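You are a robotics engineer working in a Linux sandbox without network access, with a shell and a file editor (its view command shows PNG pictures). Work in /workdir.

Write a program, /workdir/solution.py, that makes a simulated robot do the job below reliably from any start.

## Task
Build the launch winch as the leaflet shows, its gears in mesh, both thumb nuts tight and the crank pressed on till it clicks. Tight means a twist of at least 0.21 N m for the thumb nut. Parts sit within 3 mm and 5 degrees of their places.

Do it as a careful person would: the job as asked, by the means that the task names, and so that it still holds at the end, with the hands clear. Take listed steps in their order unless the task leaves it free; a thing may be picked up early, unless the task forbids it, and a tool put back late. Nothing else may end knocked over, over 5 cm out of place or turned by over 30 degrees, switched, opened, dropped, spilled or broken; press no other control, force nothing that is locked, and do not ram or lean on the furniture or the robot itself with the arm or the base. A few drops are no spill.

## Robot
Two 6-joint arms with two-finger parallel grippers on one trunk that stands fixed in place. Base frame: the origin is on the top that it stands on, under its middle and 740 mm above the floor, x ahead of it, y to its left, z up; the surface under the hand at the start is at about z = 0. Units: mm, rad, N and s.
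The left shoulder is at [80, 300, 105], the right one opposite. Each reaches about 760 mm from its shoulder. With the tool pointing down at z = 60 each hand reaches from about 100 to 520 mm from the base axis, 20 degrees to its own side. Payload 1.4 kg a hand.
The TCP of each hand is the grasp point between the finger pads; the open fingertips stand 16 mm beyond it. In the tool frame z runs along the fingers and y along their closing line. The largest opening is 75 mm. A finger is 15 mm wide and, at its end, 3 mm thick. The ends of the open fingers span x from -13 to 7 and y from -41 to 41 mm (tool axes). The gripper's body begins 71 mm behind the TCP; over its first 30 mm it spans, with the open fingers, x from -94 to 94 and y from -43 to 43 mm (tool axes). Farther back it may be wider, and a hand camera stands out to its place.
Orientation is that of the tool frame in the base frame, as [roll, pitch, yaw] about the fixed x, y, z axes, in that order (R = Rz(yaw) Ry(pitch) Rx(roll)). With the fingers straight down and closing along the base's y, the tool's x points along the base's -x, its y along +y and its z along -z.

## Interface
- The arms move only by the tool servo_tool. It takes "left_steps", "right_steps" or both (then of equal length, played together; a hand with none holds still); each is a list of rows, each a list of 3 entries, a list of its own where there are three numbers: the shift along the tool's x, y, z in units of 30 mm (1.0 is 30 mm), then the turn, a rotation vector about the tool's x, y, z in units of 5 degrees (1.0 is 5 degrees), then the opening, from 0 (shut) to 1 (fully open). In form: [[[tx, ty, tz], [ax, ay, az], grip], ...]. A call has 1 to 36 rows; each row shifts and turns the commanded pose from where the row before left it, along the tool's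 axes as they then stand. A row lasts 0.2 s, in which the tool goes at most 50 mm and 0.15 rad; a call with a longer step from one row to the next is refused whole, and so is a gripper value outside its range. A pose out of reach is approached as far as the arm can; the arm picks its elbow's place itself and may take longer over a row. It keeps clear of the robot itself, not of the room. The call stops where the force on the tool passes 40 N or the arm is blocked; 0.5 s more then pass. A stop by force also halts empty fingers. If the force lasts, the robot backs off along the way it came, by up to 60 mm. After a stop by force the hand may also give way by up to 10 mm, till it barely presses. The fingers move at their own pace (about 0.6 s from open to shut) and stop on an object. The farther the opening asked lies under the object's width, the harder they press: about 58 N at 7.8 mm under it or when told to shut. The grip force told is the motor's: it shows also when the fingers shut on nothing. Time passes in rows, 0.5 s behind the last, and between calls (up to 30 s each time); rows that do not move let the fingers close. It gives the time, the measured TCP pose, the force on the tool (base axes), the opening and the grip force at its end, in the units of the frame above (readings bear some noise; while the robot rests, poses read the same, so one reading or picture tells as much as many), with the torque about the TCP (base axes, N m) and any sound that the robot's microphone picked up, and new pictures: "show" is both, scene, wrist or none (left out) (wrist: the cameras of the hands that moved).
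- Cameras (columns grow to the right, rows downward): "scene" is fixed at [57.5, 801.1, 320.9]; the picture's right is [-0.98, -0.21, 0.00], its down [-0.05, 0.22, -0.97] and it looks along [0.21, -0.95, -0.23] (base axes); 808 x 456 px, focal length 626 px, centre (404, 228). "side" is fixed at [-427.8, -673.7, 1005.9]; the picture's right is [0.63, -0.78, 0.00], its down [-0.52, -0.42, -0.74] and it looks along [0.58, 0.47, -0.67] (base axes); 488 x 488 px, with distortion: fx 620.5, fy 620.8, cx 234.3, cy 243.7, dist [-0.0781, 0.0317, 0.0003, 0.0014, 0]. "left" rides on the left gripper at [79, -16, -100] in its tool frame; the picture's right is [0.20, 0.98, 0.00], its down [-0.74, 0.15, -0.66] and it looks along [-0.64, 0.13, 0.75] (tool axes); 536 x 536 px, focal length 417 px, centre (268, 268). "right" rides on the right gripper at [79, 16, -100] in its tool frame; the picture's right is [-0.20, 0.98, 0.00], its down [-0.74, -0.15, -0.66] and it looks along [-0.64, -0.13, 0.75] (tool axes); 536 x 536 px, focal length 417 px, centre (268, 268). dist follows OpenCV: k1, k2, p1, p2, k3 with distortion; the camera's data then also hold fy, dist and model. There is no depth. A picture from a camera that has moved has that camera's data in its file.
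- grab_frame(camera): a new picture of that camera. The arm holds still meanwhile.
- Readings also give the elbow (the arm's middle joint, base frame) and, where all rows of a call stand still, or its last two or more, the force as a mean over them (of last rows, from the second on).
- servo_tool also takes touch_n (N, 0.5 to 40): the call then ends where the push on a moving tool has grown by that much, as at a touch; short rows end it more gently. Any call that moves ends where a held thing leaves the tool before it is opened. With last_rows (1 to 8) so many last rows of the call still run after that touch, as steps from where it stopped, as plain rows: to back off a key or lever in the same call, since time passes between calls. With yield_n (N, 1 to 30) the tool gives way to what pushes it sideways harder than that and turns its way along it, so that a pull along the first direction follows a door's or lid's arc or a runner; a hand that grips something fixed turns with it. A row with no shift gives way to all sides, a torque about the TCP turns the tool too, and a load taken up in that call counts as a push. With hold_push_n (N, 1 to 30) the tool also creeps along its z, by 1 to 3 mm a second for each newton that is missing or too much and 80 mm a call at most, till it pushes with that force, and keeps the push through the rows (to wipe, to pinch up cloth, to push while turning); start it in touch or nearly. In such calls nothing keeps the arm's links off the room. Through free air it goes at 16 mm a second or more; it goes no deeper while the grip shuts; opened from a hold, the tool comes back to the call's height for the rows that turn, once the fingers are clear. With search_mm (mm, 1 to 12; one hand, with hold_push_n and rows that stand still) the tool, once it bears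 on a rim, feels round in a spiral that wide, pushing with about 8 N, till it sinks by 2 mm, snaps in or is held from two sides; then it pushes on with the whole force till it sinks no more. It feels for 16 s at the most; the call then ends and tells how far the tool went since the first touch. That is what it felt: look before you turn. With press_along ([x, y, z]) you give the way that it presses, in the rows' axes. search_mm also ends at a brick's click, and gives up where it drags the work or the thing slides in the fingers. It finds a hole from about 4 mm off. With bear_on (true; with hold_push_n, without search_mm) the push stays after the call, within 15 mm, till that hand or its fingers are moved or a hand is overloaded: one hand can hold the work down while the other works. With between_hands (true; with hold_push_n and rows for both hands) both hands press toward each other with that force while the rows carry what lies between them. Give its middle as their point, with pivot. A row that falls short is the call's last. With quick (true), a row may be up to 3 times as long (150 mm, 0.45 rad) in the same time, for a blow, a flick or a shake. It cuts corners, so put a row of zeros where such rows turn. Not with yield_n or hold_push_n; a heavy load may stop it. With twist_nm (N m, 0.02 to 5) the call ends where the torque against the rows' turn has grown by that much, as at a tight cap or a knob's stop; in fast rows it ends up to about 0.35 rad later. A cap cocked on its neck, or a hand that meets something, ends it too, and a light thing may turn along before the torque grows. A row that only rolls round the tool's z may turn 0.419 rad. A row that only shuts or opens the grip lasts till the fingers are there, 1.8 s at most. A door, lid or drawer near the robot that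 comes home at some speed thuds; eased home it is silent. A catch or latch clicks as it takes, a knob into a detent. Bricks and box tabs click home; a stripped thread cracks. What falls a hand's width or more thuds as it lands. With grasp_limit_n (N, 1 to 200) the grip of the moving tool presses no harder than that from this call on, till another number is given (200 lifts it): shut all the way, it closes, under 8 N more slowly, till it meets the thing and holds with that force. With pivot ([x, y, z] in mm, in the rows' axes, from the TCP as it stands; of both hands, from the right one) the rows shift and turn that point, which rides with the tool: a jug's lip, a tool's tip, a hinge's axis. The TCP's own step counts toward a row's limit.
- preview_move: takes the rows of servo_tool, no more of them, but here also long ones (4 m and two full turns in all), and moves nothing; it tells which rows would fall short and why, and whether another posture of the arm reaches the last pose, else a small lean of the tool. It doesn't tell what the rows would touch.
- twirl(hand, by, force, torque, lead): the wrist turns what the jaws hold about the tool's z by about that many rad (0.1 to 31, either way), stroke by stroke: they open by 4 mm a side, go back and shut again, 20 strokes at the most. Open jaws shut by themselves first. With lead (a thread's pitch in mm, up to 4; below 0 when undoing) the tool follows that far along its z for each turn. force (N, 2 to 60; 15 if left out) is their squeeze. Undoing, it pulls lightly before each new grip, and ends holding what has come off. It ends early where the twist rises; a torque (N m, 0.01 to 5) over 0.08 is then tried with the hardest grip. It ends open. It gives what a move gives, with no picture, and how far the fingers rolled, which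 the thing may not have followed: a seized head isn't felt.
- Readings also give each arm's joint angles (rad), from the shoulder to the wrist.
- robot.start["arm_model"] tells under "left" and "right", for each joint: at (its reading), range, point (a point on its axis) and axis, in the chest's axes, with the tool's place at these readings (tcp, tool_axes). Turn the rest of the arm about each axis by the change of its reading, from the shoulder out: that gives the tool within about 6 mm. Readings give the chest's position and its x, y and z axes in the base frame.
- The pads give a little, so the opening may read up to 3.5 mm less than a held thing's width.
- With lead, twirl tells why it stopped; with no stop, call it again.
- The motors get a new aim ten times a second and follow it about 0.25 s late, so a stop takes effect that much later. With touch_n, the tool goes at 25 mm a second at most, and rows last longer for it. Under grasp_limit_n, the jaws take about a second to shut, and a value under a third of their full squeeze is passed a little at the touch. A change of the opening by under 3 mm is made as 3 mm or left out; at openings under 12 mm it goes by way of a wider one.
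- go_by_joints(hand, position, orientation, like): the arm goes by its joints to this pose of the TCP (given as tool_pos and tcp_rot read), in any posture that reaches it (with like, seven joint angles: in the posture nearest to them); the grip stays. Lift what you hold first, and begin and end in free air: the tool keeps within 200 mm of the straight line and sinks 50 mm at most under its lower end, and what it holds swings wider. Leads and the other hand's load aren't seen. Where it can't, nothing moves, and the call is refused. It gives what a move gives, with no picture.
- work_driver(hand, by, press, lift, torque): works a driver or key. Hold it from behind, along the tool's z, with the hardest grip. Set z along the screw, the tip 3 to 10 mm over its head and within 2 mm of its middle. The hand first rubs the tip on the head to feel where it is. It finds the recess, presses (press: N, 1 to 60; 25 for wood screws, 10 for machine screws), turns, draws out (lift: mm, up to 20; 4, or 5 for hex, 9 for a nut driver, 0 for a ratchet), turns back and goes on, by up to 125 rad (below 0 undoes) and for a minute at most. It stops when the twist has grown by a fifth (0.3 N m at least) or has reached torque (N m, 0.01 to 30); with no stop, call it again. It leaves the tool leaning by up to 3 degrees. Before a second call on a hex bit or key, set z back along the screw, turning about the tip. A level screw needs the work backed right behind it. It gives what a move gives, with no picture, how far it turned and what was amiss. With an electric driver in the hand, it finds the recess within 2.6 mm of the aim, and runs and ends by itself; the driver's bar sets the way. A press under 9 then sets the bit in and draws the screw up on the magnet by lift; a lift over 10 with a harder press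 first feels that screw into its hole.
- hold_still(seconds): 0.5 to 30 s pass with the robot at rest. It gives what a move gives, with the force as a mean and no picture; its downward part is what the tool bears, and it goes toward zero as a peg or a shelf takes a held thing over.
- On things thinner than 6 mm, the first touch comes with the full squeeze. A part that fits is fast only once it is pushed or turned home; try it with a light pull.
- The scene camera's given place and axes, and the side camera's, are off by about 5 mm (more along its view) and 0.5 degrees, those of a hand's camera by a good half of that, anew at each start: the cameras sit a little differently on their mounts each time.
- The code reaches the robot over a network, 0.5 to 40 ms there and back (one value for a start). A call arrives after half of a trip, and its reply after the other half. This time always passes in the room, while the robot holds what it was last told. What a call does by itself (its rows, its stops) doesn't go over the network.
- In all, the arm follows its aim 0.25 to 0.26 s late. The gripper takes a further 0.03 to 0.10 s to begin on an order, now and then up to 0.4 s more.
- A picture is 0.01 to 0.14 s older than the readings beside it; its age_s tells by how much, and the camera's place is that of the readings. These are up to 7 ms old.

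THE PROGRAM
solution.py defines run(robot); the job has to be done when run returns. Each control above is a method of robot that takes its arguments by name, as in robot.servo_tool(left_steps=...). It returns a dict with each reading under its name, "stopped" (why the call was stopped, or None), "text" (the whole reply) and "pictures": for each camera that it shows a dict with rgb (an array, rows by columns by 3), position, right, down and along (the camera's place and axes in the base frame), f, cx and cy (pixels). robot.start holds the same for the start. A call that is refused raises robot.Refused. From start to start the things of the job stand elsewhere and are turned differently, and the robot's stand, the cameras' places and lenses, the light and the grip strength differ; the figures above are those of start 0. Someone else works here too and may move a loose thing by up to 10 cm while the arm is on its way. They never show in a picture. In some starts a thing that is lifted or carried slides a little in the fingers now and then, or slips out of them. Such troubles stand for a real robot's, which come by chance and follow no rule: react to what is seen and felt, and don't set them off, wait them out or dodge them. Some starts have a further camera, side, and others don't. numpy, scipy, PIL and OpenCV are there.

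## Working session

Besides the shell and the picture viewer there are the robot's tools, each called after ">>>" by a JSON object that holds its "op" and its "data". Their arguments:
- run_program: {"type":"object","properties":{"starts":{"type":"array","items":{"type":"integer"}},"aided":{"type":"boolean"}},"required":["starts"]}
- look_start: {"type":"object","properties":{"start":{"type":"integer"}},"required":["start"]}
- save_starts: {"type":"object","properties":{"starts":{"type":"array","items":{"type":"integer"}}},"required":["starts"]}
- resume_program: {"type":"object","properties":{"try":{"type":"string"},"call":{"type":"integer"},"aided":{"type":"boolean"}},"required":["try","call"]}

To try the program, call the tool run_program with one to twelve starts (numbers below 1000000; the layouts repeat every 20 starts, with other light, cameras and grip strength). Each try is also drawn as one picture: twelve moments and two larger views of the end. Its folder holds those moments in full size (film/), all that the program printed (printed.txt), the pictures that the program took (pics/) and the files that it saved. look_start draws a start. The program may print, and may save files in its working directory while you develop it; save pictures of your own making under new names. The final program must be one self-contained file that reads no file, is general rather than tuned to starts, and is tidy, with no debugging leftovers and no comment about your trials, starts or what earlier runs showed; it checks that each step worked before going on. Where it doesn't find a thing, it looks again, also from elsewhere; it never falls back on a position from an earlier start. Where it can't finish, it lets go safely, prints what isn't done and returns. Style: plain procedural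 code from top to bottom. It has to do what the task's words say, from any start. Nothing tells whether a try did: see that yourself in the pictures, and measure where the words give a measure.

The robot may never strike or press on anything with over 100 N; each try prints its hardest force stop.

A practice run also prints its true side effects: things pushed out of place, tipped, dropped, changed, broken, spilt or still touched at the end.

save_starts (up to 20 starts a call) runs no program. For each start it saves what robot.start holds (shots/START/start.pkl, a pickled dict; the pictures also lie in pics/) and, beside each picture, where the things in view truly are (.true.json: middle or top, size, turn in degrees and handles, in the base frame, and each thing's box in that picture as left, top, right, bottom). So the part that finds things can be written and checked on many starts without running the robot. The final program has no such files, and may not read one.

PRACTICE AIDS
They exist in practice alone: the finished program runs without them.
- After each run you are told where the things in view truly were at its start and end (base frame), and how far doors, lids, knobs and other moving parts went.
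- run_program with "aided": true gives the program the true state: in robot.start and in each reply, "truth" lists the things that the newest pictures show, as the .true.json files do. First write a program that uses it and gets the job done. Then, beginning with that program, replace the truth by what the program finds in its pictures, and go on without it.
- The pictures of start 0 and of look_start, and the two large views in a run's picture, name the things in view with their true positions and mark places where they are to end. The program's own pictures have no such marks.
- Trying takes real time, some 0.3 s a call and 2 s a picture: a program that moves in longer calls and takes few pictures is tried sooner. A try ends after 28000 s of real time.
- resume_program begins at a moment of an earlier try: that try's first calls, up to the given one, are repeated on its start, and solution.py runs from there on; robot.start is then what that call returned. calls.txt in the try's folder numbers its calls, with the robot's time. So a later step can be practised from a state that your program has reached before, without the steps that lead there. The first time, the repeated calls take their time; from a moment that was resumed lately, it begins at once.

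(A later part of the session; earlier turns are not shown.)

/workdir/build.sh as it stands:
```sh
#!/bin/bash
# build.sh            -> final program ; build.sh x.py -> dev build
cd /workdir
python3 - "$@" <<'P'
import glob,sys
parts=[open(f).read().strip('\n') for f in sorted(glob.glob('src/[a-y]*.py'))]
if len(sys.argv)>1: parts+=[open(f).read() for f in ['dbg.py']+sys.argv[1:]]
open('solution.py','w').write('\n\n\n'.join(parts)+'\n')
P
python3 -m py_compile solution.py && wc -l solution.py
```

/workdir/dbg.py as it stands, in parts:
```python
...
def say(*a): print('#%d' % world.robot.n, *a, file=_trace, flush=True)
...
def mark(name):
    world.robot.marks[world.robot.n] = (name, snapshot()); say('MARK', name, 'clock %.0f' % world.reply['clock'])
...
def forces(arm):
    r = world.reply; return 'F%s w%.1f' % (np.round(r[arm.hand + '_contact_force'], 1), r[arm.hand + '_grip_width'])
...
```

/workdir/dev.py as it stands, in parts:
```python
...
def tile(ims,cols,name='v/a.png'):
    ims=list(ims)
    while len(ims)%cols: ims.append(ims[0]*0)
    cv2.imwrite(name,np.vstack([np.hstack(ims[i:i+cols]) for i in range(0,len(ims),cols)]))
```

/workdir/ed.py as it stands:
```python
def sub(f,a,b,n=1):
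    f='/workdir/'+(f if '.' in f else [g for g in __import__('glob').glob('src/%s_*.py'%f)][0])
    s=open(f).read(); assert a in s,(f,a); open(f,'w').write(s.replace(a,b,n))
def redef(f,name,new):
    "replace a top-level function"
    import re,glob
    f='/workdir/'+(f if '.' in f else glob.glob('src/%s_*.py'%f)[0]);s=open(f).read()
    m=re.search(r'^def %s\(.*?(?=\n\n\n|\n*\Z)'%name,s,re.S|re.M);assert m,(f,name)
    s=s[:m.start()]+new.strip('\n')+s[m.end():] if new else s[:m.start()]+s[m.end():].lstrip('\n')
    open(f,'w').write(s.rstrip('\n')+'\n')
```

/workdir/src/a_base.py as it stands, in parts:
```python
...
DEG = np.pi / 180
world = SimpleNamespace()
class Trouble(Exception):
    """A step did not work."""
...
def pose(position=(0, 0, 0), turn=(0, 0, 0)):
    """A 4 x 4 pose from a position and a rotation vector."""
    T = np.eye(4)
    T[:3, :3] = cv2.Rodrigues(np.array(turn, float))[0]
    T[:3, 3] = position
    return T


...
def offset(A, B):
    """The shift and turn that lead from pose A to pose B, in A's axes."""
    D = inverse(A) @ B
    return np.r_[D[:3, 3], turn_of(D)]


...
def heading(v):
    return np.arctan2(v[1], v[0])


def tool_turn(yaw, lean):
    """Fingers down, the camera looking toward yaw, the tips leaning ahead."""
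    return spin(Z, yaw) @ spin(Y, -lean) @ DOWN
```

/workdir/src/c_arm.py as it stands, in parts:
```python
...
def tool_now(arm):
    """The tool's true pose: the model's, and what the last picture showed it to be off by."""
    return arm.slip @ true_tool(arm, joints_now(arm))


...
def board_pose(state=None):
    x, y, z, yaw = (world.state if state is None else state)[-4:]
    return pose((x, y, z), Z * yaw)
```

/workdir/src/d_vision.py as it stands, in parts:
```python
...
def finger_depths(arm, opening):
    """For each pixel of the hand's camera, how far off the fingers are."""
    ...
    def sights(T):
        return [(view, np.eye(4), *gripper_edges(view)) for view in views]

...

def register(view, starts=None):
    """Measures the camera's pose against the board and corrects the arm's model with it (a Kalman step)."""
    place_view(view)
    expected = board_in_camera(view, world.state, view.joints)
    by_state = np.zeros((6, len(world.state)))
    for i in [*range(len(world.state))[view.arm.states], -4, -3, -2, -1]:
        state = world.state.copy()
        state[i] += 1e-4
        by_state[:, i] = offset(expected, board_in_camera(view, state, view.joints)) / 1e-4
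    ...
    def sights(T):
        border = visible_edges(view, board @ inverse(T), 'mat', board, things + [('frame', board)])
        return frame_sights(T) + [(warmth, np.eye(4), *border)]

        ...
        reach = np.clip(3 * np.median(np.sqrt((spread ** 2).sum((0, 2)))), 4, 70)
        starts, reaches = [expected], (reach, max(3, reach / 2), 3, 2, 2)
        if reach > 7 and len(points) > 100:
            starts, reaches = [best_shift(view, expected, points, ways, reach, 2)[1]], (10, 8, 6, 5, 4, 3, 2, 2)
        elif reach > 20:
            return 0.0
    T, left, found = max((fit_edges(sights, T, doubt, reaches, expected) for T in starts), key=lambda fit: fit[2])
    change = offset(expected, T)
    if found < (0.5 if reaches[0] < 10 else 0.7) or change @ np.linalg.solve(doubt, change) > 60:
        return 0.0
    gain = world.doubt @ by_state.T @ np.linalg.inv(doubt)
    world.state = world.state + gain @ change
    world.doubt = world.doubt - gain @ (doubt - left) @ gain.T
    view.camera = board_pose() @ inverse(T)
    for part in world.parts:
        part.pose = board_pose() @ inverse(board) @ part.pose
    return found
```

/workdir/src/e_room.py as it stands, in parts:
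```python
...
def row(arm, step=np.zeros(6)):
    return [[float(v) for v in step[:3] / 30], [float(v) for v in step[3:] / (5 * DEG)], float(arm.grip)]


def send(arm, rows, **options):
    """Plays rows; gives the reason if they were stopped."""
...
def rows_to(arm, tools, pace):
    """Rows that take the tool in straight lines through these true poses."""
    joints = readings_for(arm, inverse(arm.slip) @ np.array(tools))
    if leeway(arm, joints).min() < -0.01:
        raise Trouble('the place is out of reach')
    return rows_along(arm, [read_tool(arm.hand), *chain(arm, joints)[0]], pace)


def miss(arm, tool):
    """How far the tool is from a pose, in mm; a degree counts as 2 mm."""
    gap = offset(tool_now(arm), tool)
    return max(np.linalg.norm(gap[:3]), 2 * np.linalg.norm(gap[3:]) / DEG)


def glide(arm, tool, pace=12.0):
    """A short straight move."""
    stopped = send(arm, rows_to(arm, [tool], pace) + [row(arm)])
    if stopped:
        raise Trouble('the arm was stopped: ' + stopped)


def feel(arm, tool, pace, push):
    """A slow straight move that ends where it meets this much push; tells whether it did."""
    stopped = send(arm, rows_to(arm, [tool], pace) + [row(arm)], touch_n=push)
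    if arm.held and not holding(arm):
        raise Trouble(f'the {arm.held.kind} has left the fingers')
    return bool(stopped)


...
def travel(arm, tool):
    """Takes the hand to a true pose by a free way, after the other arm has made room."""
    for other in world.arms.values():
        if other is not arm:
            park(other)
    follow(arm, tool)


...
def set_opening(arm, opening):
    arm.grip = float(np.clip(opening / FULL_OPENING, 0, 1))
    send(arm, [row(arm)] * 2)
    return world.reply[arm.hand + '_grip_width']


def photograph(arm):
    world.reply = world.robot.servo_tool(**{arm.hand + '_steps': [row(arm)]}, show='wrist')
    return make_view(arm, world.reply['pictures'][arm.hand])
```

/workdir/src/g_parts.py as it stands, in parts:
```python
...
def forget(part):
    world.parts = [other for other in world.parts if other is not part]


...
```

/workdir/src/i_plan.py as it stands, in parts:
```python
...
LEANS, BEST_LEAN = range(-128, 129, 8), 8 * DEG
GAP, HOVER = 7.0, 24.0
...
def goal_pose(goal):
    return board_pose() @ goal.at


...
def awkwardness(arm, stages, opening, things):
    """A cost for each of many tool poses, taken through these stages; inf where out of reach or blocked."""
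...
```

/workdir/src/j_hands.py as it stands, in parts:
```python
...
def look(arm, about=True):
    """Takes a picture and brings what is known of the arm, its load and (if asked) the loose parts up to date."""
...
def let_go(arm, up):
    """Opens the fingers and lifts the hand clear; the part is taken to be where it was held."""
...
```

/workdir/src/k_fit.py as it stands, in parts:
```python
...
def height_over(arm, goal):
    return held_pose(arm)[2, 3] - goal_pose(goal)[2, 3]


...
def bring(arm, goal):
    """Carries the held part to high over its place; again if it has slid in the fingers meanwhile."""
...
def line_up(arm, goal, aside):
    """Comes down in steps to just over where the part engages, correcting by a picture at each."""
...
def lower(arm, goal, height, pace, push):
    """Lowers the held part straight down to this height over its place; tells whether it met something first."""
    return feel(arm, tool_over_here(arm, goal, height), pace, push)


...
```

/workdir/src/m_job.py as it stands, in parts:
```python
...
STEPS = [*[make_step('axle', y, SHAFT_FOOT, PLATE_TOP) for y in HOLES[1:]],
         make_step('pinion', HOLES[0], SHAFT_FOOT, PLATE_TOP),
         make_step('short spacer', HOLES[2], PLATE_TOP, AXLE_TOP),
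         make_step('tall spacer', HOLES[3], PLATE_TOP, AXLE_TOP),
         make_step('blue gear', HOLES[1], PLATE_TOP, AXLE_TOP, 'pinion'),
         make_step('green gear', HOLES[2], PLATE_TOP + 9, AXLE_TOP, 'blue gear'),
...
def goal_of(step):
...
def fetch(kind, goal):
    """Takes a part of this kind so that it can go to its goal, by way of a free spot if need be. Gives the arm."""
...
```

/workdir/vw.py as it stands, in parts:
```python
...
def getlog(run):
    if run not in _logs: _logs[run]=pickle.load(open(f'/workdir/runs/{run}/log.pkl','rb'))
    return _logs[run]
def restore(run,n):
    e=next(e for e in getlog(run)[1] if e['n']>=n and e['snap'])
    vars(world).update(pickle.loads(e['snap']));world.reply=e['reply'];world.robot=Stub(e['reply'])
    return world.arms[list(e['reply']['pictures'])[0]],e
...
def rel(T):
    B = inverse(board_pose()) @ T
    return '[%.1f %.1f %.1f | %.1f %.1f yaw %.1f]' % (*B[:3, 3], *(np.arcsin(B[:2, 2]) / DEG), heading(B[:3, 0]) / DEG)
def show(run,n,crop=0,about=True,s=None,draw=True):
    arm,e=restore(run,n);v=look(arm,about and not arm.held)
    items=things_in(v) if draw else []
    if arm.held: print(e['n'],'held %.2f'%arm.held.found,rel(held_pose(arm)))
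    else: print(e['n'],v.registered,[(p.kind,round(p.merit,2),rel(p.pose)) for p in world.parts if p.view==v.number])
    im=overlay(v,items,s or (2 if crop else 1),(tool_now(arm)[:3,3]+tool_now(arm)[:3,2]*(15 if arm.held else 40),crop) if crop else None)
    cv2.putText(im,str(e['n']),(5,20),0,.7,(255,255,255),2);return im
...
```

```bash
cd /workdir; python3 - <<'P'
from vw import *
for e in getlog('010_start12')[1]:
    if e['name']=='twirl' or e['n']==397:
        r=e['reply'];print(e['n'],e['args'] if e['name']=='twirl' else '',r['stopped'],'|',[l for l in r['text'].split('\n') if not l.startswith(('left_','right_','chest','clock'))],[k for k in r if not k.startswith(('left_','right_','chest','clock'))])
tile([show('010_start12',n,400,draw=False) for n in (396,398,400,402,404,406)],3)
P
```

```text
397  stopped in row 11 (left hand): the force on the tool changed by as much as was asked; the commanded pose now lies on the row's line, as far along as the tool got | ["left joints allow a turn about the tool's z of: [3.142, -1.047]", "stopped in row 11 (left hand): the force on the tool changed by as much as was asked; the commanded pose now lies on the row's line, as far along as the tool got"] ['stopped', 'text', "left joints allow a turn about the tool's z of", 'stopped in row 11 (left hand)', 'truth', 'pictures']
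399 {'hand': 'left', 'by': 3, 'lead': 1.25, 'torque': 0.3} None | ['fingers rolled: 3.002', 'strokes: 3'] ['stopped', 'text', 'fingers rolled', 'strokes', 'truth', 'pictures']
401 {'hand': 'left', 'by': 12, 'lead': 1.25, 'torque': 0.3} None | ['fingers rolled: 12.008', 'strokes: 6'] ['stopped', 'text', 'fingers rolled', 'strokes', 'truth', 'pictures']
403 {'hand': 'left', 'by': 12, 'lead': 1.25, 'torque': 0.3} None | ['fingers rolled: 12.008', 'strokes: 5'] ['stopped', 'text', 'fingers rolled', 'strokes', 'truth', 'pictures']
405 {'hand': 'left', 'by': 31, 'lead': 1.25, 'torque': 0.3} the grip shut on nothing | ['fingers rolled: 10.036', 'strokes: 5', 'stopped: the grip shut on nothing'] ['stopped', 'text', 'fingers rolled', 'strokes', 'truth', 'pictures']
396 held 0.75 [-0.3 104.9 97.2 | -0.0 -0.1 yaw 164.8]
398 held 0.73 [-0.1 104.5 88.4 | 1.2 0.7 yaw 165.1]
400 True [('crank', np.float64(0.85), '[88.4 178.4 21.8 | -33.3 -56.5 yaw -32.6]')]
402 True [('crank', np.float64(0.85), '[88.4 178.4 21.8 | -33.3 -56.5 yaw -32.6]')]
404 True []
406 True []
```

View /workdir/v/a.png

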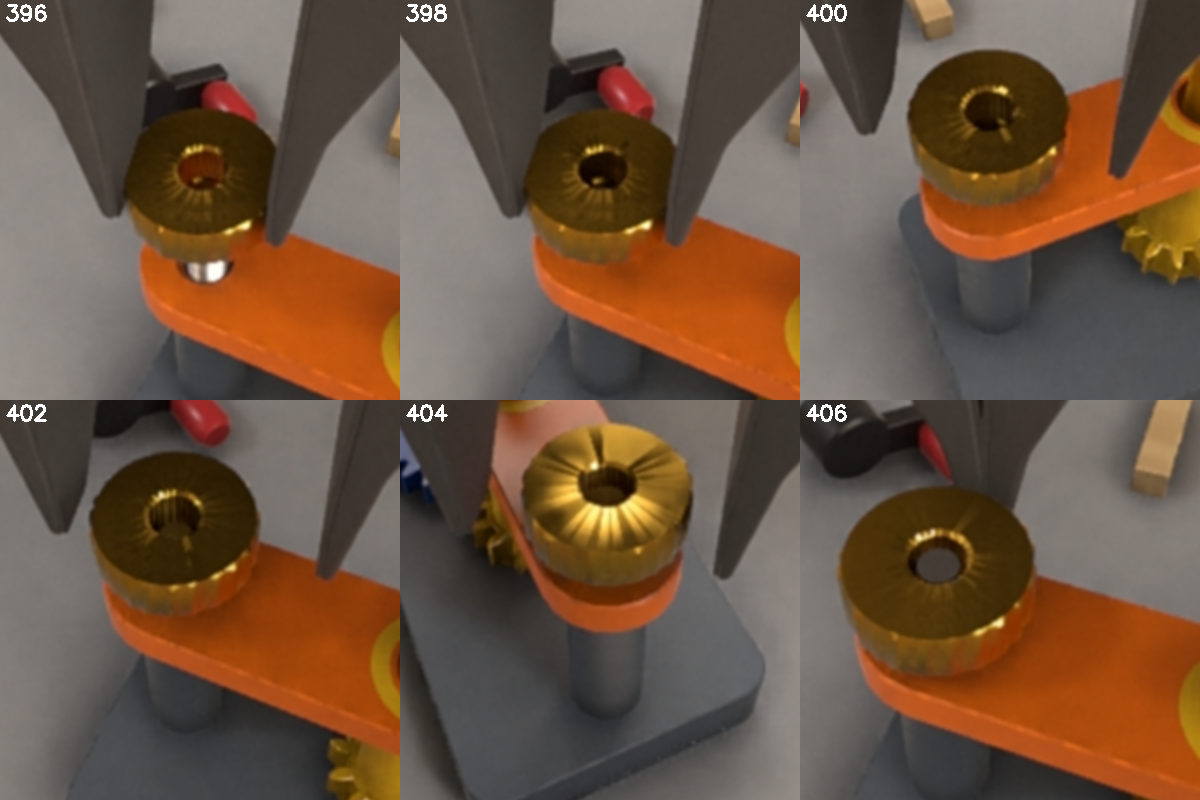

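```bash
cd /workdir
cat > src/l_fasten.py <<'P'
# ---------------------------------------------------------------- the nuts and the crank

PITCH, NUT_WIDTH, TWIST = 1.25, 27.0, 0.33


def round_nut(seat, height, yaws):
    """The tool's poses for holding a nut that is this high over its seat."""
    return np.array([pose(seat[:3, 3] + (height + 18.5) * Z) @ tool_turn(yaw, 0) for yaw in np.atleast_1d(yaws)])


def best_sweep(seat):
    """The arm that can turn farthest round a nut, and its headings from a stroke's start to its end."""
    yaws, sweeps = np.arange(720, 0, -7.5) * DEG, []
    for arm in world.arms.values():
        stages = [round_nut(seat, height, yaws) for height in (0, 24)]
        costs = awkwardness(arm, stages, NUT_WIDTH + 2 * GAP, [('frame', board_pose())])
        for count in (21, 17, 13, 9, 6):
            worst = np.lib.stride_tricks.sliding_window_view(costs, count).max(1)
            sweeps.append((worst.min() - count / 3 + arm.parked, arm, yaws[worst.argmin():][:count]))
    cost, arm, yaws = min(sweeps, key=lambda sweep: sweep[0])
    if not np.isfinite(cost):
        raise Trouble('the nut is out of reach')
    return arm, yaws
P
cat > x4.py <<'P'
RESUME=('009_start12',376)
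def tq(arm): return 'T%s'%np.round(world.reply[arm.hand+'_wrist_torque'],2)
def nut(): return [(t['centre'][2],t['yaw'],t['tilt']) for t in world.reply['truth'] if t['name']=='thumb nut' and t['centre'][2]>60]
def job():
    step=STEPS[10];goal=goal_of(step);goal.leans=LEANS;goal.swing=(0,)
    arm=fetch('nut',goal);bring(arm,goal);line_up(arm,goal,(0,0))
    lower(arm,goal,4,1.5,5);look(arm,False);height=height_over(arm,goal)
    part=let_go(arm,25);forget(part);mark('on')
    seat=goal_pose(goal);arm,yaws=best_sweep(seat);say(arm.hand,yaws[[0,-1]]/DEG)
    arm.grip=(NUT_WIDTH+2*GAP)/75
    travel(arm,round_nut(seat,height+24,yaws[0])[0]);look(arm,False);say(nut())
    feel(arm,round_nut(seat,height+8,yaws[0])[0],4,8)
    for k in range(24):
        for _ in range(2):
            if miss(arm,round_nut(seat,height,yaws[0])[0])>2: glide(arm,round_nut(seat,height,yaws[0])[0],6)
        if k%4==0: look(arm,False);say(nut())
        set_opening(arm,NUT_WIDTH-3.5);a=tool_now(arm);t0=tq(arm)
        st=send(arm,rows_to(arm,round_nut(seat,height-0.3,yaws[1:]),12),twist_nm=0.16)
        turned=offset(a,tool_now(arm))[5];height-=turned*PITCH/2/np.pi
        say('stroke',k,'%.2f h %.2f'%(turned,height),st and st[:90],t0,tq(arm),forces(arm),world.reply[arm.hand+'_grasp_force'],rel(tool_now(arm)))
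        set_opening(arm,NUT_WIDTH+2*GAP)
        back=yaws[yaws>yaws[0]-turned][::-1]
        send(arm,rows_to(arm,round_nut(seat,height,back),12)+[row(arm)])
        if st and height<2:break
    mark('down');look(arm,False);say(nut())
    glide(arm,round_nut(seat,0,yaws[0])[0],6)
    set_opening(arm,0)
    for k in range(22):
        send(arm,[row(arm,np.r_[0,0,0,0,0,0.03])]+[row(arm)]*2)
        if k%3==2: photograph(arm)
        say(k,'%.1f'%(heading(tool_now(arm)[:3,0])/DEG),tq(arm),forces(arm),nut() if k%3==2 else '')
    set_opening(arm,40)
P
./build.sh x4.py
```

```text
2061 solution.py
```

>>> {"op": "resume_program", "data": {"try": "009_start12", "call": 376, "aided": true}}

```text
start 12: the program ran to its end; ended at 989 s after 186 calls; force stops 0; side effects: none; picture: runs/011_start12/film.png
truly, at the start (base frame, mm): steel axle middle [225.0, 190.0, 44.0], turned -90.0 degrees; steel axle middle [225.0, 154.0, 44.0], turned -90.0 degrees; steel axle middle [225.0, 118.0, 44.0], turned -90.0 degrees; pinion shaft middle [128.0, 190.0, 42.0], turned 40.0 degrees; short spacer middle [229.0, -258.0, 14.0], turned 85.0 degrees; tall spacer middle [241.0, -220.0, 18.0], turned 161.0 degrees; double gear middle [456.0, -372.0, 32.0], turned -77.0 degrees; double gear middle [320.0, 214.0, 27.0], turned 56.0 degrees; drum gear middle [300.0, -240.0, 23.0], turned -80.0 degrees; bridge plate middle [408.0, -60.0, 23.0], turned -90.0 degrees; thumb nut middle [452.0, -5.0, 16.0], turned -180.0 degrees; thumb nut middle [292.0, -351.0, 16.0], turned 127.0 degrees; winch crank middle [370.0, 97.0, 19.0], turned -34.0 degrees; duster middle [281.0, 464.0, 18.0], its own corners [[375.0, 516.0, 5.0], [372.0, 429.0, 10.0], [190.0,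 457.0, 1.0], [243.0, 550.0, 1.0]], 25% lying open; winch frame middle [285.0, -60.0, 51.0], turned -90.0 degrees; winch board middle [320.0, -60.0, 11.0], turned -90.0 degrees
truly, at the end (base frame, mm): steel axle middle [285.0, -83.0, 48.0], turned -106.0 degrees; steel axle middle [285.0, -43.0, 48.0], turned -77.0 degrees; pinion shaft middle [285.0, -3.0, 55.0], turned 60.0 degrees; double gear middle [285.0, -43.0, 50.0], turned -90.0 degrees; double gear middle [285.0, -83.0, 54.0], turned -26.0 degrees; drum gear middle [285.0, -123.0, 59.0], turned 36.0 degrees; bridge plate middle [285.0, -59.0, 77.0], turned -90.0 degrees; thumb nut middle [200.0, 44.0, 16.0], turned -71.0 degrees; thumb nut middle [292.0, -351.0, 16.0], turned 127.0 degrees; winch crank middle [370.0, 97.0, 19.0], turned -34.0 degrees; winch frame middle [285.0, -60.0, 51.0], turned -90.0 degrees; winch board middle [320.0, -60.0, 11.0], turned -90.0 degrees; teal t-shirt middle [293.0, -561.0, 32.0], its own corners (two of the hem, then the upper outer ends) [[214.0, -565.0, 1.0], [286.0, -557.0, 1.0], [342.0, -659.0, 1.0], [238.0, -484.0, 1.0]], the middle of its top edge [377.0, -583.0, 5.0], 21% lying open; winch leaflet middle [601.0, -62.0, 133.0], turned -90.0 degrees; duster middle [281.0, 464.0, 18.0], its own corners [[375.0, 516.0, 5.0], [372.0, 429.0, 10.0], [190.0, 457.0, 1.0], [243.0, 550.0, 1.0]], 25% lying open
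real 385 calls 562 clock 989
```

```bash
cd /workdir; ./tr 011_start12 390 999 200 | grep -v "opening"
```

```text
#390 feel 4 8 err [-0.15 -0.89 0.3 ] 0.2deg [-0.2 104.1 106.9 | 0.2 -0.0 yaw -28.7] F[0.6 -1.5 0.1] w25.2
#391 look l pic 138 NOREG held 0.85 [-0.2 104.1 106.9 | 0.2 -0.0 yaw -28.8]
#392 feel 4 8 err [-0.29 -0.87 -0.41] 0.2deg [-0.4 104.2 100.2 | 0.2 -0.0 yaw -28.8] F[2. -0.7 -0.3] w25.2
#393 look l pic 139 NOREG held 0.81 [-0.3 104.1 100.2 | 0.2 -0.0 yaw -28.7]
#394 feel 4 8 err [0.69 -0.49 1.28] 0.0deg [0.6 104.3 98.4 | 0.0 -0.0 yaw -28.7] F[-0.2 -0.6 1. ] w25.2
#395 look l pic 140 NOREG held 0.80 [0.6 104.2 98.4 | 0.0 -0.0 yaw -28.8]
#396 feel 4 8 err [-0.25 0.35 -0.43] 0.1deg [-0.1 105.2 95.7 | 0.1 -0.1 yaw -28.8] F[1. -1.7 -0.5] w25.2
#397 look l pic 141 NOREG held 0.80 [-0.1 105.2 95.7 | 0.1 -0.1 yaw -28.7]
#398 feel 1.5 5 TOUCH err [-0.84 0.82 7.98] 0.4deg [-0.8 106.0 92.6 | -0.2 0.1 yaw -28.7] F[0. -0.8 3.4] w25.2
#399 look l pic 142 NOREG held 0.80 [-0.8 105.7 92.6 | -0.2 0.2 yaw -28.5]
#401 glide err [1.88 -1.76 -1.48] 0.6deg F[-0.1 0.6 -0.5] w34.3
#401 left [720. 570.]
#402 follow l [0.0 105.0 135.1 | 0.0 0.0 yaw 178.7] miss 2.1 F[-1.9 1.3 -1.1] w41.3
#403 look l pic 143 reg tool [0.8 105.7 136.6 | 0.4 0.4 yaw 178.0]
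#403 []
#404 feel 4 8 err [-2.03 1.21 -0.99] 0.8deg F[1.5 -0.2 0.4] w41.3
#405 glide err [0.42 -0.09 0.13] 0.0deg F[1.2 -1.2 0.7] w41.3
#406 look l pic 144 reg tool [-0.1 105.2 111.1 | -0.1 0.1 yaw 178.5]
#406 []
#408 stroke 0 2.59 h 11.46 None T[0.02 -0.02 -0.03] T[0.01 0.05 0.05] F[1.1 -1.3 0.6] w23.1 0.1 [-1.5 103.8 111.3 | -0.2 -0.4 yaw 30.6]
#411 glide err [-0.4 -0.69 -0.17] 0.2deg F[0.7 -1.8 0.4] w41.3
#413 stroke 1 2.59 h 10.95 None T[-0.01 0.04 -0.01] T[0.04 0. 0.03] F[0.7 -1.4 0.3] w23.1 0.0 [-1.1 105.9 109.6 | -0.0 -0.0 yaw 30.4]
#416 glide err [-0.04 0.03 -0.46] 0.3deg F[2. -1.9 0.4] w41.3
#418 stroke 2 2.60 h 10.43 None T[0.05 0.01 -0.03] T[0.04 0. -0.01] F[1.3 -1.6 -1.1] w23.1 0.1 [0.5 105.0 111.0 | -0.1 -0.1 yaw 30.2]
#421 glide err [0.33 0.24 -0.36] 0.2deg F[2.2 -0.7 1.2] w41.3
#423 stroke 3 2.58 h 9.92 None T[-0.03 -0.02 -0.02] T[0.02 0.02 0.01] F[1.3 -1.9 0.1] w23.1 0.1 [-1.8 105.1 109.2 | -0.3 0.0 yaw 30.9]
#426 glide err [-0.13 -0.37 -0.33] 0.1deg F[2.4 -2.1 0.2] w41.3
#427 look l pic 145 reg tool [0.2 104.7 108.6 | 0.0 0.1 yaw 178.7]
#427 []
#429 stroke 4 2.59 h 9.40 None T[0.01 0. -0.02] T[0.03 0.04 0.02] F[1.4 -0.9 0.6] w23.1 0.0 [-0.9 104.2 109.3 | -0.1 -0.0 yaw 30.4]
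#432 glide err [-0.75 0.5 0.67] 0.2deg F[0.9 -1.6 0.4] w41.3
#434 stroke 5 2.60 h 8.88 None T[0.01 0.01 -0.01] T[-0.04 0.04 0.06] F[1.1 -0.6 1.2] w23.1 0.0 [-0.1 105.0 107.2 | -0.2 0.2 yaw 30.2]
#437 glide err [-0.34 -0.38 0.06] 0.3deg F[1.7 -1.2 0.8] w41.3
#439 stroke 6 2.59 h 8.37 None T[0.07 -0.03 -0.03] T[0.04 0. 0.01] F[0.8 -0.9 -0.5] w23.1 0.1 [-1.2 103.9 107.2 | -0.2 0.2 yaw 30.6]
#442 glide err [0.32 0.43 -0.61] 0.1deg F[2.2 -1.4 -0.1] w41.3
#444 stroke 7 2.58 h 7.86 None T[0.04 -0.01 -0.02] T[0. 0.04 -0.03] F[1.1 -1.3 0.9] w23.1 0.0 [-0.2 105.4 107.6 | -0.2 0.2 yaw 30.8]
#447 glide err [0.21 0.53 -0. ] 0.2deg F[1.5 -1.8 0.7] w41.3
#448 look l pic 146 reg tool [-0.4 105.1 107.1 | 0.1 -0.1 yaw 178.6]
#448 []
#450 stroke 8 2.59 h 7.34 None T[-0.02 0. -0.03] T[0.03 0.01 0.01] F[0.4 -1.8 0.8] w23.1 0.0 [-1.6 106.9 106.2 | -0.3 0.3 yaw 30.4]
#453 glide err [-0.18 -0.3 0.63] 0.2deg F[1.7 -1.3 1. ] w41.3
#455 stroke 9 2.59 h 6.82 None T[0.02 0.02 0. ] T[0.02 0.02 -0.01] F[1.2 -1.3 0.4] w23.1 0.0 [-0.6 105.5 105.7 | -0.3 0.2 yaw 30.5]
#458 glide err [0. -0.09 -0.45] 0.2deg F[1.6 -1.5 0.5] w41.3
#460 stroke 10 2.59 h 6.31 None T[-0.01 0.01 0.01] T[-0.02 0.04 -0.02] F[0.7 -1.7 -1.1] w23.1 0.0 [-0.9 105.3 105.7 | -0.2 0.1 yaw 30.7]
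#463 glide err [-0.46 -0.69 -0.23] 0.2deg F[1.5 -1.6 -0.1] w41.3
#465 stroke 11 2.59 h 5.79 None T[-0.03 0.02 0.01] T[-0.03 0.07 -0.04] F[1.2 -1.4 -0.1] w23.1 0.0 [-0.2 105.2 104.9 | -0.2 0.1 yaw 30.4]
#468 look l pic 147 reg tool [-1.4 105.1 105.5 | 0.0 0.1 yaw 177.9]
#468 []
#470 stroke 12 2.57 h 5.28 None T[0. 0.02 -0.03] T[0.04 0.02 0.02] F[1.6 -0.6 -0.3] w23.1 0.1 [-0.4 106.0 104.1 | -0.2 -0.0 yaw 30.6]
#473 glide err [0.55 -0.11 -0.34] 0.2deg F[2.1 -2.2 0.1] w41.3
#475 stroke 13 2.59 h 4.77 None T[-0.02 0. -0.02] T[0.02 -0.01 0.01] F[0.6 -2. 1. ] w23.1 0.0 [-0.3 105.8 104.2 | -0.2 0.1 yaw 30.6]
#478 glide err [-1.12 -0.62 -0.82] 0.2deg F[1.6 -1.7 0.3] w41.3
#480 stroke 14 2.59 h 4.25 None T[0.05 0. -0.02] T[0. 0.01 0.05] F[1.8 -1.5 -0.2] w23.1 0.0 [0.3 105.1 104.5 | -0.1 0.1 yaw 30.6]
#483 glide err [0.46 -0.6 -0.32] 0.2deg F[0.6 -0.9 -0.3] w41.3
#485 stroke 15 2.59 h 3.74 None T[0.02 0.04 -0.01] T[0.01 0.02 0.01] F[0.6 -0.3 0.9] w23.1 0.0 [0.0 105.8 103.2 | -0.1 0.0 yaw 30.5]
#488 glide err [-0.45 -0.21 -0.1 ] 0.6deg F[1.5 -1.7 1.2] w41.3
#489 look l pic 148 reg tool [0.0 104.9 102.9 | 0.1 0.1 yaw 179.3]
#489 []
#491 stroke 16 2.60 h 3.22 None T[0. -0.02 -0.02] T[0.03 0.05 0.04] F[0.7 -2.3 -0.3] w23.1 0.1 [-0.2 104.8 103.1 | -0.1 -0.0 yaw 30.5]
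#494 glide err [-0.69 -0.58 -0.09] 0.1deg F[1.9 -1. 0.8] w41.3
#496 stroke 17 2.58 h 2.71 None T[0.03 0.01 -0.03] T[0.01 0.01 -0.03] F[1.3 -1. -0.2] w23.1 0.0 [-0.6 104.7 102.3 | -0.1 -0.0 yaw 30.9]
#499 glide err [-0.22 -0.07 -0.18] 0.2deg F[1.7 -2.2 0.7] w41.3
#501 stroke 18 2.59 h 2.19 None T[0.01 0.01 0.01] T[0. 0.02 0.01] F[0.6 -1.4 0.2] w23.1 0.0 [0.0 104.8 102.4 | -0.1 -0.1 yaw 30.6]
#504 glide err [-0.5 -0.77 0.11] 0.2deg F[0.8 -0.8 0.3] w41.3
#506 stroke 19 2.60 h 1.68 None T[0.03 -0.01 0. ] T[-0.03 0.01 -0.01] F[1.2 -2.2 0.6] w23.1 0.1 [-0.9 104.8 101.3 | -0.1 -0.0 yaw 30.3]
#509 glide err [-0.3 -0.57 0.25] 0.1deg F[1.3 -2.1 0.5] w41.3
#510 look l pic 149 reg tool [-0.1 104.3 100.9 | 0.1 0.1 yaw 178.7]
#510 []
#512 stroke 20 2.59 h 1.16 None T[0. -0.02 -0.03] T[0.03 -0.01 0. ] F[1.2 -1.7 0.5] w23.1 0.1 [-0.1 105.8 99.7 | -0.1 -0.0 yaw 30.4]
#515 glide err [-0.53 -0.44 -0.88] 0.2deg F[1.3 -2.7 0.2] w41.3
#517 stroke 21 2.59 h 0.65 None T[0.02 -0.01 -0.02] T[0.03 -0.01 -0.02] F[0.7 -1.7 0.7] w23.1 0.0 [-1.1 104.8 100.6 | -0.1 -0.1 yaw 30.3]
#520 glide err [0.34 0.66 0.17] 0.2deg F[1.2 -1.7 0.5] w41.3
#522 stroke 22 2.58 h 0.13 None T[0.05 -0.01 0.02] T[-0.01 0.01 0.04] F[1.8 -1.1 0.6] w23.1 0.1 [-1.0 104.5 99.0 | -0.1 -0.0 yaw 30.7]
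#525 glide err [1.25 -0.61 1.02] 0.4deg F[-0.5 1.5 -0.9] w41.3
#527 stroke 23 2.58 h -0.38 None T[0. 0. 0.] T[0.01 -0.02 0.02] F[0.8 -1.2 1.2] w23.1 0.1 [-0.2 105.7 98.0 | -0.4 0.5 yaw 30.7]
#530 look l pic 150 reg tool [-1.4 105.2 98.9 | 0.1 -0.0 yaw 177.4]
#530 []
#531 glide err [0.43 -0.24 0.54] 0.2deg F[-0.4 0.8 -0.7] w41.3
#533 0 179.9 T[0. -0.04 0.09] F[-1.1 0.5 0.2] w7.0 
#534 1 178.4 T[0.02 -0.03 0.08] F[-1.4 2. 0.8] w7.0 
#536 2 176.5 T[-0.04 -0.01 0.06] F[-2.8 1.2 0.3] w7.0 []
#537 3 175.0 T[0.07 0. 0.06] F[-1.2 -0.2 0.2] w7.0 
#538 4 173.0 T[0.08 0.06 0.05] F[1.7 -1.9 1.1] w7.0 
#540 5 171.2 T[0.02 0.05 0.02] F[-0.3 0.7 -0.1] w7.0 []
#541 6 169.4 T[0.04 0.02 0.03] F[1.5 -2.1 -0.3] w7.0 
#542 7 167.9 T[0.05 0.02 0.1 ] F[1.5 -0.5 0.5] w7.0 
#544 8 166.4 T[0.04 0.03 0.11] F[-1.1 1.2 0.5] w7.0 []
#545 9 164.5 T[0.01 -0.01 0.12] F[-1.1 1.8 -0.6] w7.0 
#546 10 163.1 T[0.09 0.04 0.14] F[2.3 -1.3 3.2] w7.0 
#548 11 161.5 T[0.03 0.04 0.17] F[-0.9 1. -0.2] w7.0 []
#549 12 159.9 T[0.01 0.03 0.18] F[-2.1 3.1 0.3] w7.0 
#550 13 158.4 T[0.06 0.01 0.17] F[0.8 -0.3 0.8] w7.0 
#552 14 156.1 T[-0.01 -0.01 0.16] F[-0.9 1.1 -0.1] w7.0 []
#553 15 154.6 T[0.07 0.02 0.16] F[0.5 -1.6 0. ] w7.0 
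#554 16 152.8 T[0.01 0.02 0.13] F[-1.6 1.6 -0.2] w7.0 
#556 17 151.0 T[0.03 0. 0.08] F[0.6 -1.9 1.2] w7.0 []
#557 18 149.2 T[0.01 -0.04 0.09] F[-2.8 2.4 -0.3] w7.0 
#558 19 147.2 T[0.05 0.03 0.06] F[-0.8 1.8 1.3] w7.0 
#560 20 145.4 T[0. -0.01 0.07] F[-0.9 0.6 0. ] w7.0 []
#561 21 143.6 T[-0.04 0.03 0.08] F[0. 0.2 0.2] w7.0 
```

```bash
cd /workdir; python3 - <<'P'
from vw import *
tile([show('011_start12',397),show('010_start12',398),show('010_start12',386)],3)
P
```

```text
397 held 0.80 [-0.1 105.2 95.7 | 0.1 -0.1 yaw -28.7]
398 held 0.73 [-0.1 104.5 88.4 | 1.2 0.7 yaw 165.1]
386 held 0.74 [167.5 52.2 7.5 | -0.7 0.3 yaw 0.9]
```

View /workdir/v/a.png

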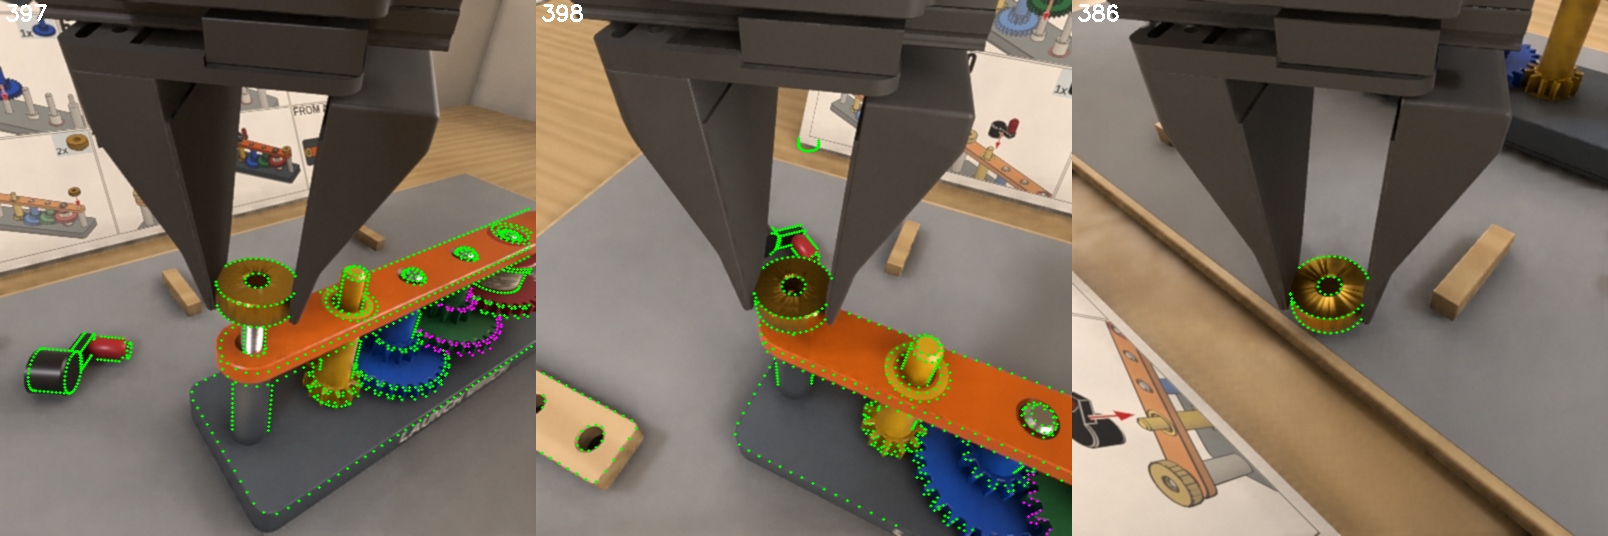

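```bash
cd /workdir; cat > t16.py <<'P'
# registration statistics over logged pictures
from vw import *
import dev
src=open('src/d_vision.py').read()
i=src.index('def register(');exec(src[i:].replace("    if found <","    LAST[:]=[found,change @ np.linalg.solve(doubt, change),reaches[0],[len(s[2]) for s in sights(T)]]\n    if found <"),vars(dev));dev.LAST=LAST=[]
for a in sys.argv[1:]:
    run,_,r=a.partition(':');lo,hi=map(int,r.split('-')) if r else (0,9999);F=[]
    for e in getlog(run)[1]:
        if e['snap'] and lo<=e['n']<=hi:
            arm,_=restore(run,e['n'])
            if not world.board_found:continue
            if arm.held and not hasattr(arm.held,'fingers'):arm.held.fingers=finger_depths(arm,arm.held.hold.width)
            LAST[:]=[];v=photograph(arm);ok=dev.register(v)
            if LAST:F.append(LAST[0])
            if not ok or r: print(run,e['n'],'ok' if ok else 'FAIL',arm.held and arm.held.kind,LAST and 'found %.2f chi %.0f reach %.0f %s'%tuple(LAST))
    print(run,len(F),np.percentile(F,[5,25,50,75]))
P
python3 t16.py 011_start12:376-406 010_start12:390-406
```

```text
011_start12 379 ok None found 1.00 chi 9 reach 7 [0, 25]
011_start12 385 FAIL nut found 0.06 chi 9 reach 10 [245, 99]
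011_start12 389 ok nut found 0.51 chi 1 reach 7 [226, 104]
011_start12 391 FAIL nut found 0.49 chi 1 reach 10 [214, 108]
011_start12 393 FAIL nut found 0.48 chi 1 reach 10 [214, 109]
011_start12 395 FAIL nut found 0.47 chi 3 reach 10 [213, 108]
011_start12 397 FAIL nut found 0.49 chi 3 reach 10 [210, 107]
011_start12 399 FAIL nut found 0.48 chi 2 reach 10 [207, 109]
011_start12 403 ok None found 0.82 chi 5 reach 5 [97, 41]
011_start12 406 ok None found 0.86 chi 2 reach 6 [97, 33]
011_start12 10 [0.24 0.48 0.49 0.75]
010_start12 390 ok nut found 0.60 chi 2 reach 6 [141, 104]
010_start12 392 ok nut found 0.58 chi 0 reach 6 [144, 101]
010_start12 394 ok nut found 0.57 chi 2 reach 6 [138, 105]
010_start12 396 ok nut found 0.56 chi 1 reach 6 [135, 105]
010_start12 398 FAIL nut found 0.52 chi 1 reach 10 [129, 108]
010_start12 400 ok None found 0.84 chi 8 reach 5 [107, 24]
010_start12 402 ok None found 0.63 chi 1 reach 6 [84, 32]
010_start12 404 ok None found 0.85 chi 6 reach 6 [133, 26]
010_start12 406 ok None found 0.69 chi 2 reach 6 [75, 36]
010_start12 9 [0.54 0.57 0.6  0.69]
```

```bash
cd /workdir && ls && wc -l src/*.py && cat build.sh
```

```text
__pycache__
build.sh
cal.py
cal2.py
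cal3.py
cal4.py
cal5.py
cal6.py
dbg.py
dev.py
ed.py
exp1.py
exp2.py
kin.py
mock.py
mont.py
pics
runs
shots
solution.py
src
start0
t1.py
t10.py
t11.py
t12.py
t13.py
t14.py
t15.py
t16.py
t2.py
t3.py
t4.py
t5.py
t6.py
t7.py
t8.py
t9.py
tr
trace.txt
v
vw.py
x1.py
x2.py
x3.py
x4.py
  100 src/a_base.py
  168 src/b_shapes.py
  118 src/c_arm.py
  278 src/d_vision.py
  251 src/e_room.py
   45 src/f_find.py
  313 src/g_parts.py
  137 src/h_search.py
  168 src/i_plan.py
  147 src/j_hands.py
  102 src/k_fit.py
   23 src/l_fasten.py
   96 src/m_job.py
 1946 total
#!/bin/bash
# build.sh            -> final program ; build.sh x.py -> dev build
cd /workdir
python3 - "$@" <<'P'
import glob,sys
parts=[open(f).read().strip('\n') for f in sorted(glob.glob('src/[a-y]*.py'))]
if len(sys.argv)>1: parts+=[open(f).read() for f in ['dbg.py']+sys.argv[1:]]
open('solution.py','w').write('\n\n\n'.join(parts)+'\n')
P
python3 -m py_compile solution.py && wc -l solution.py
```

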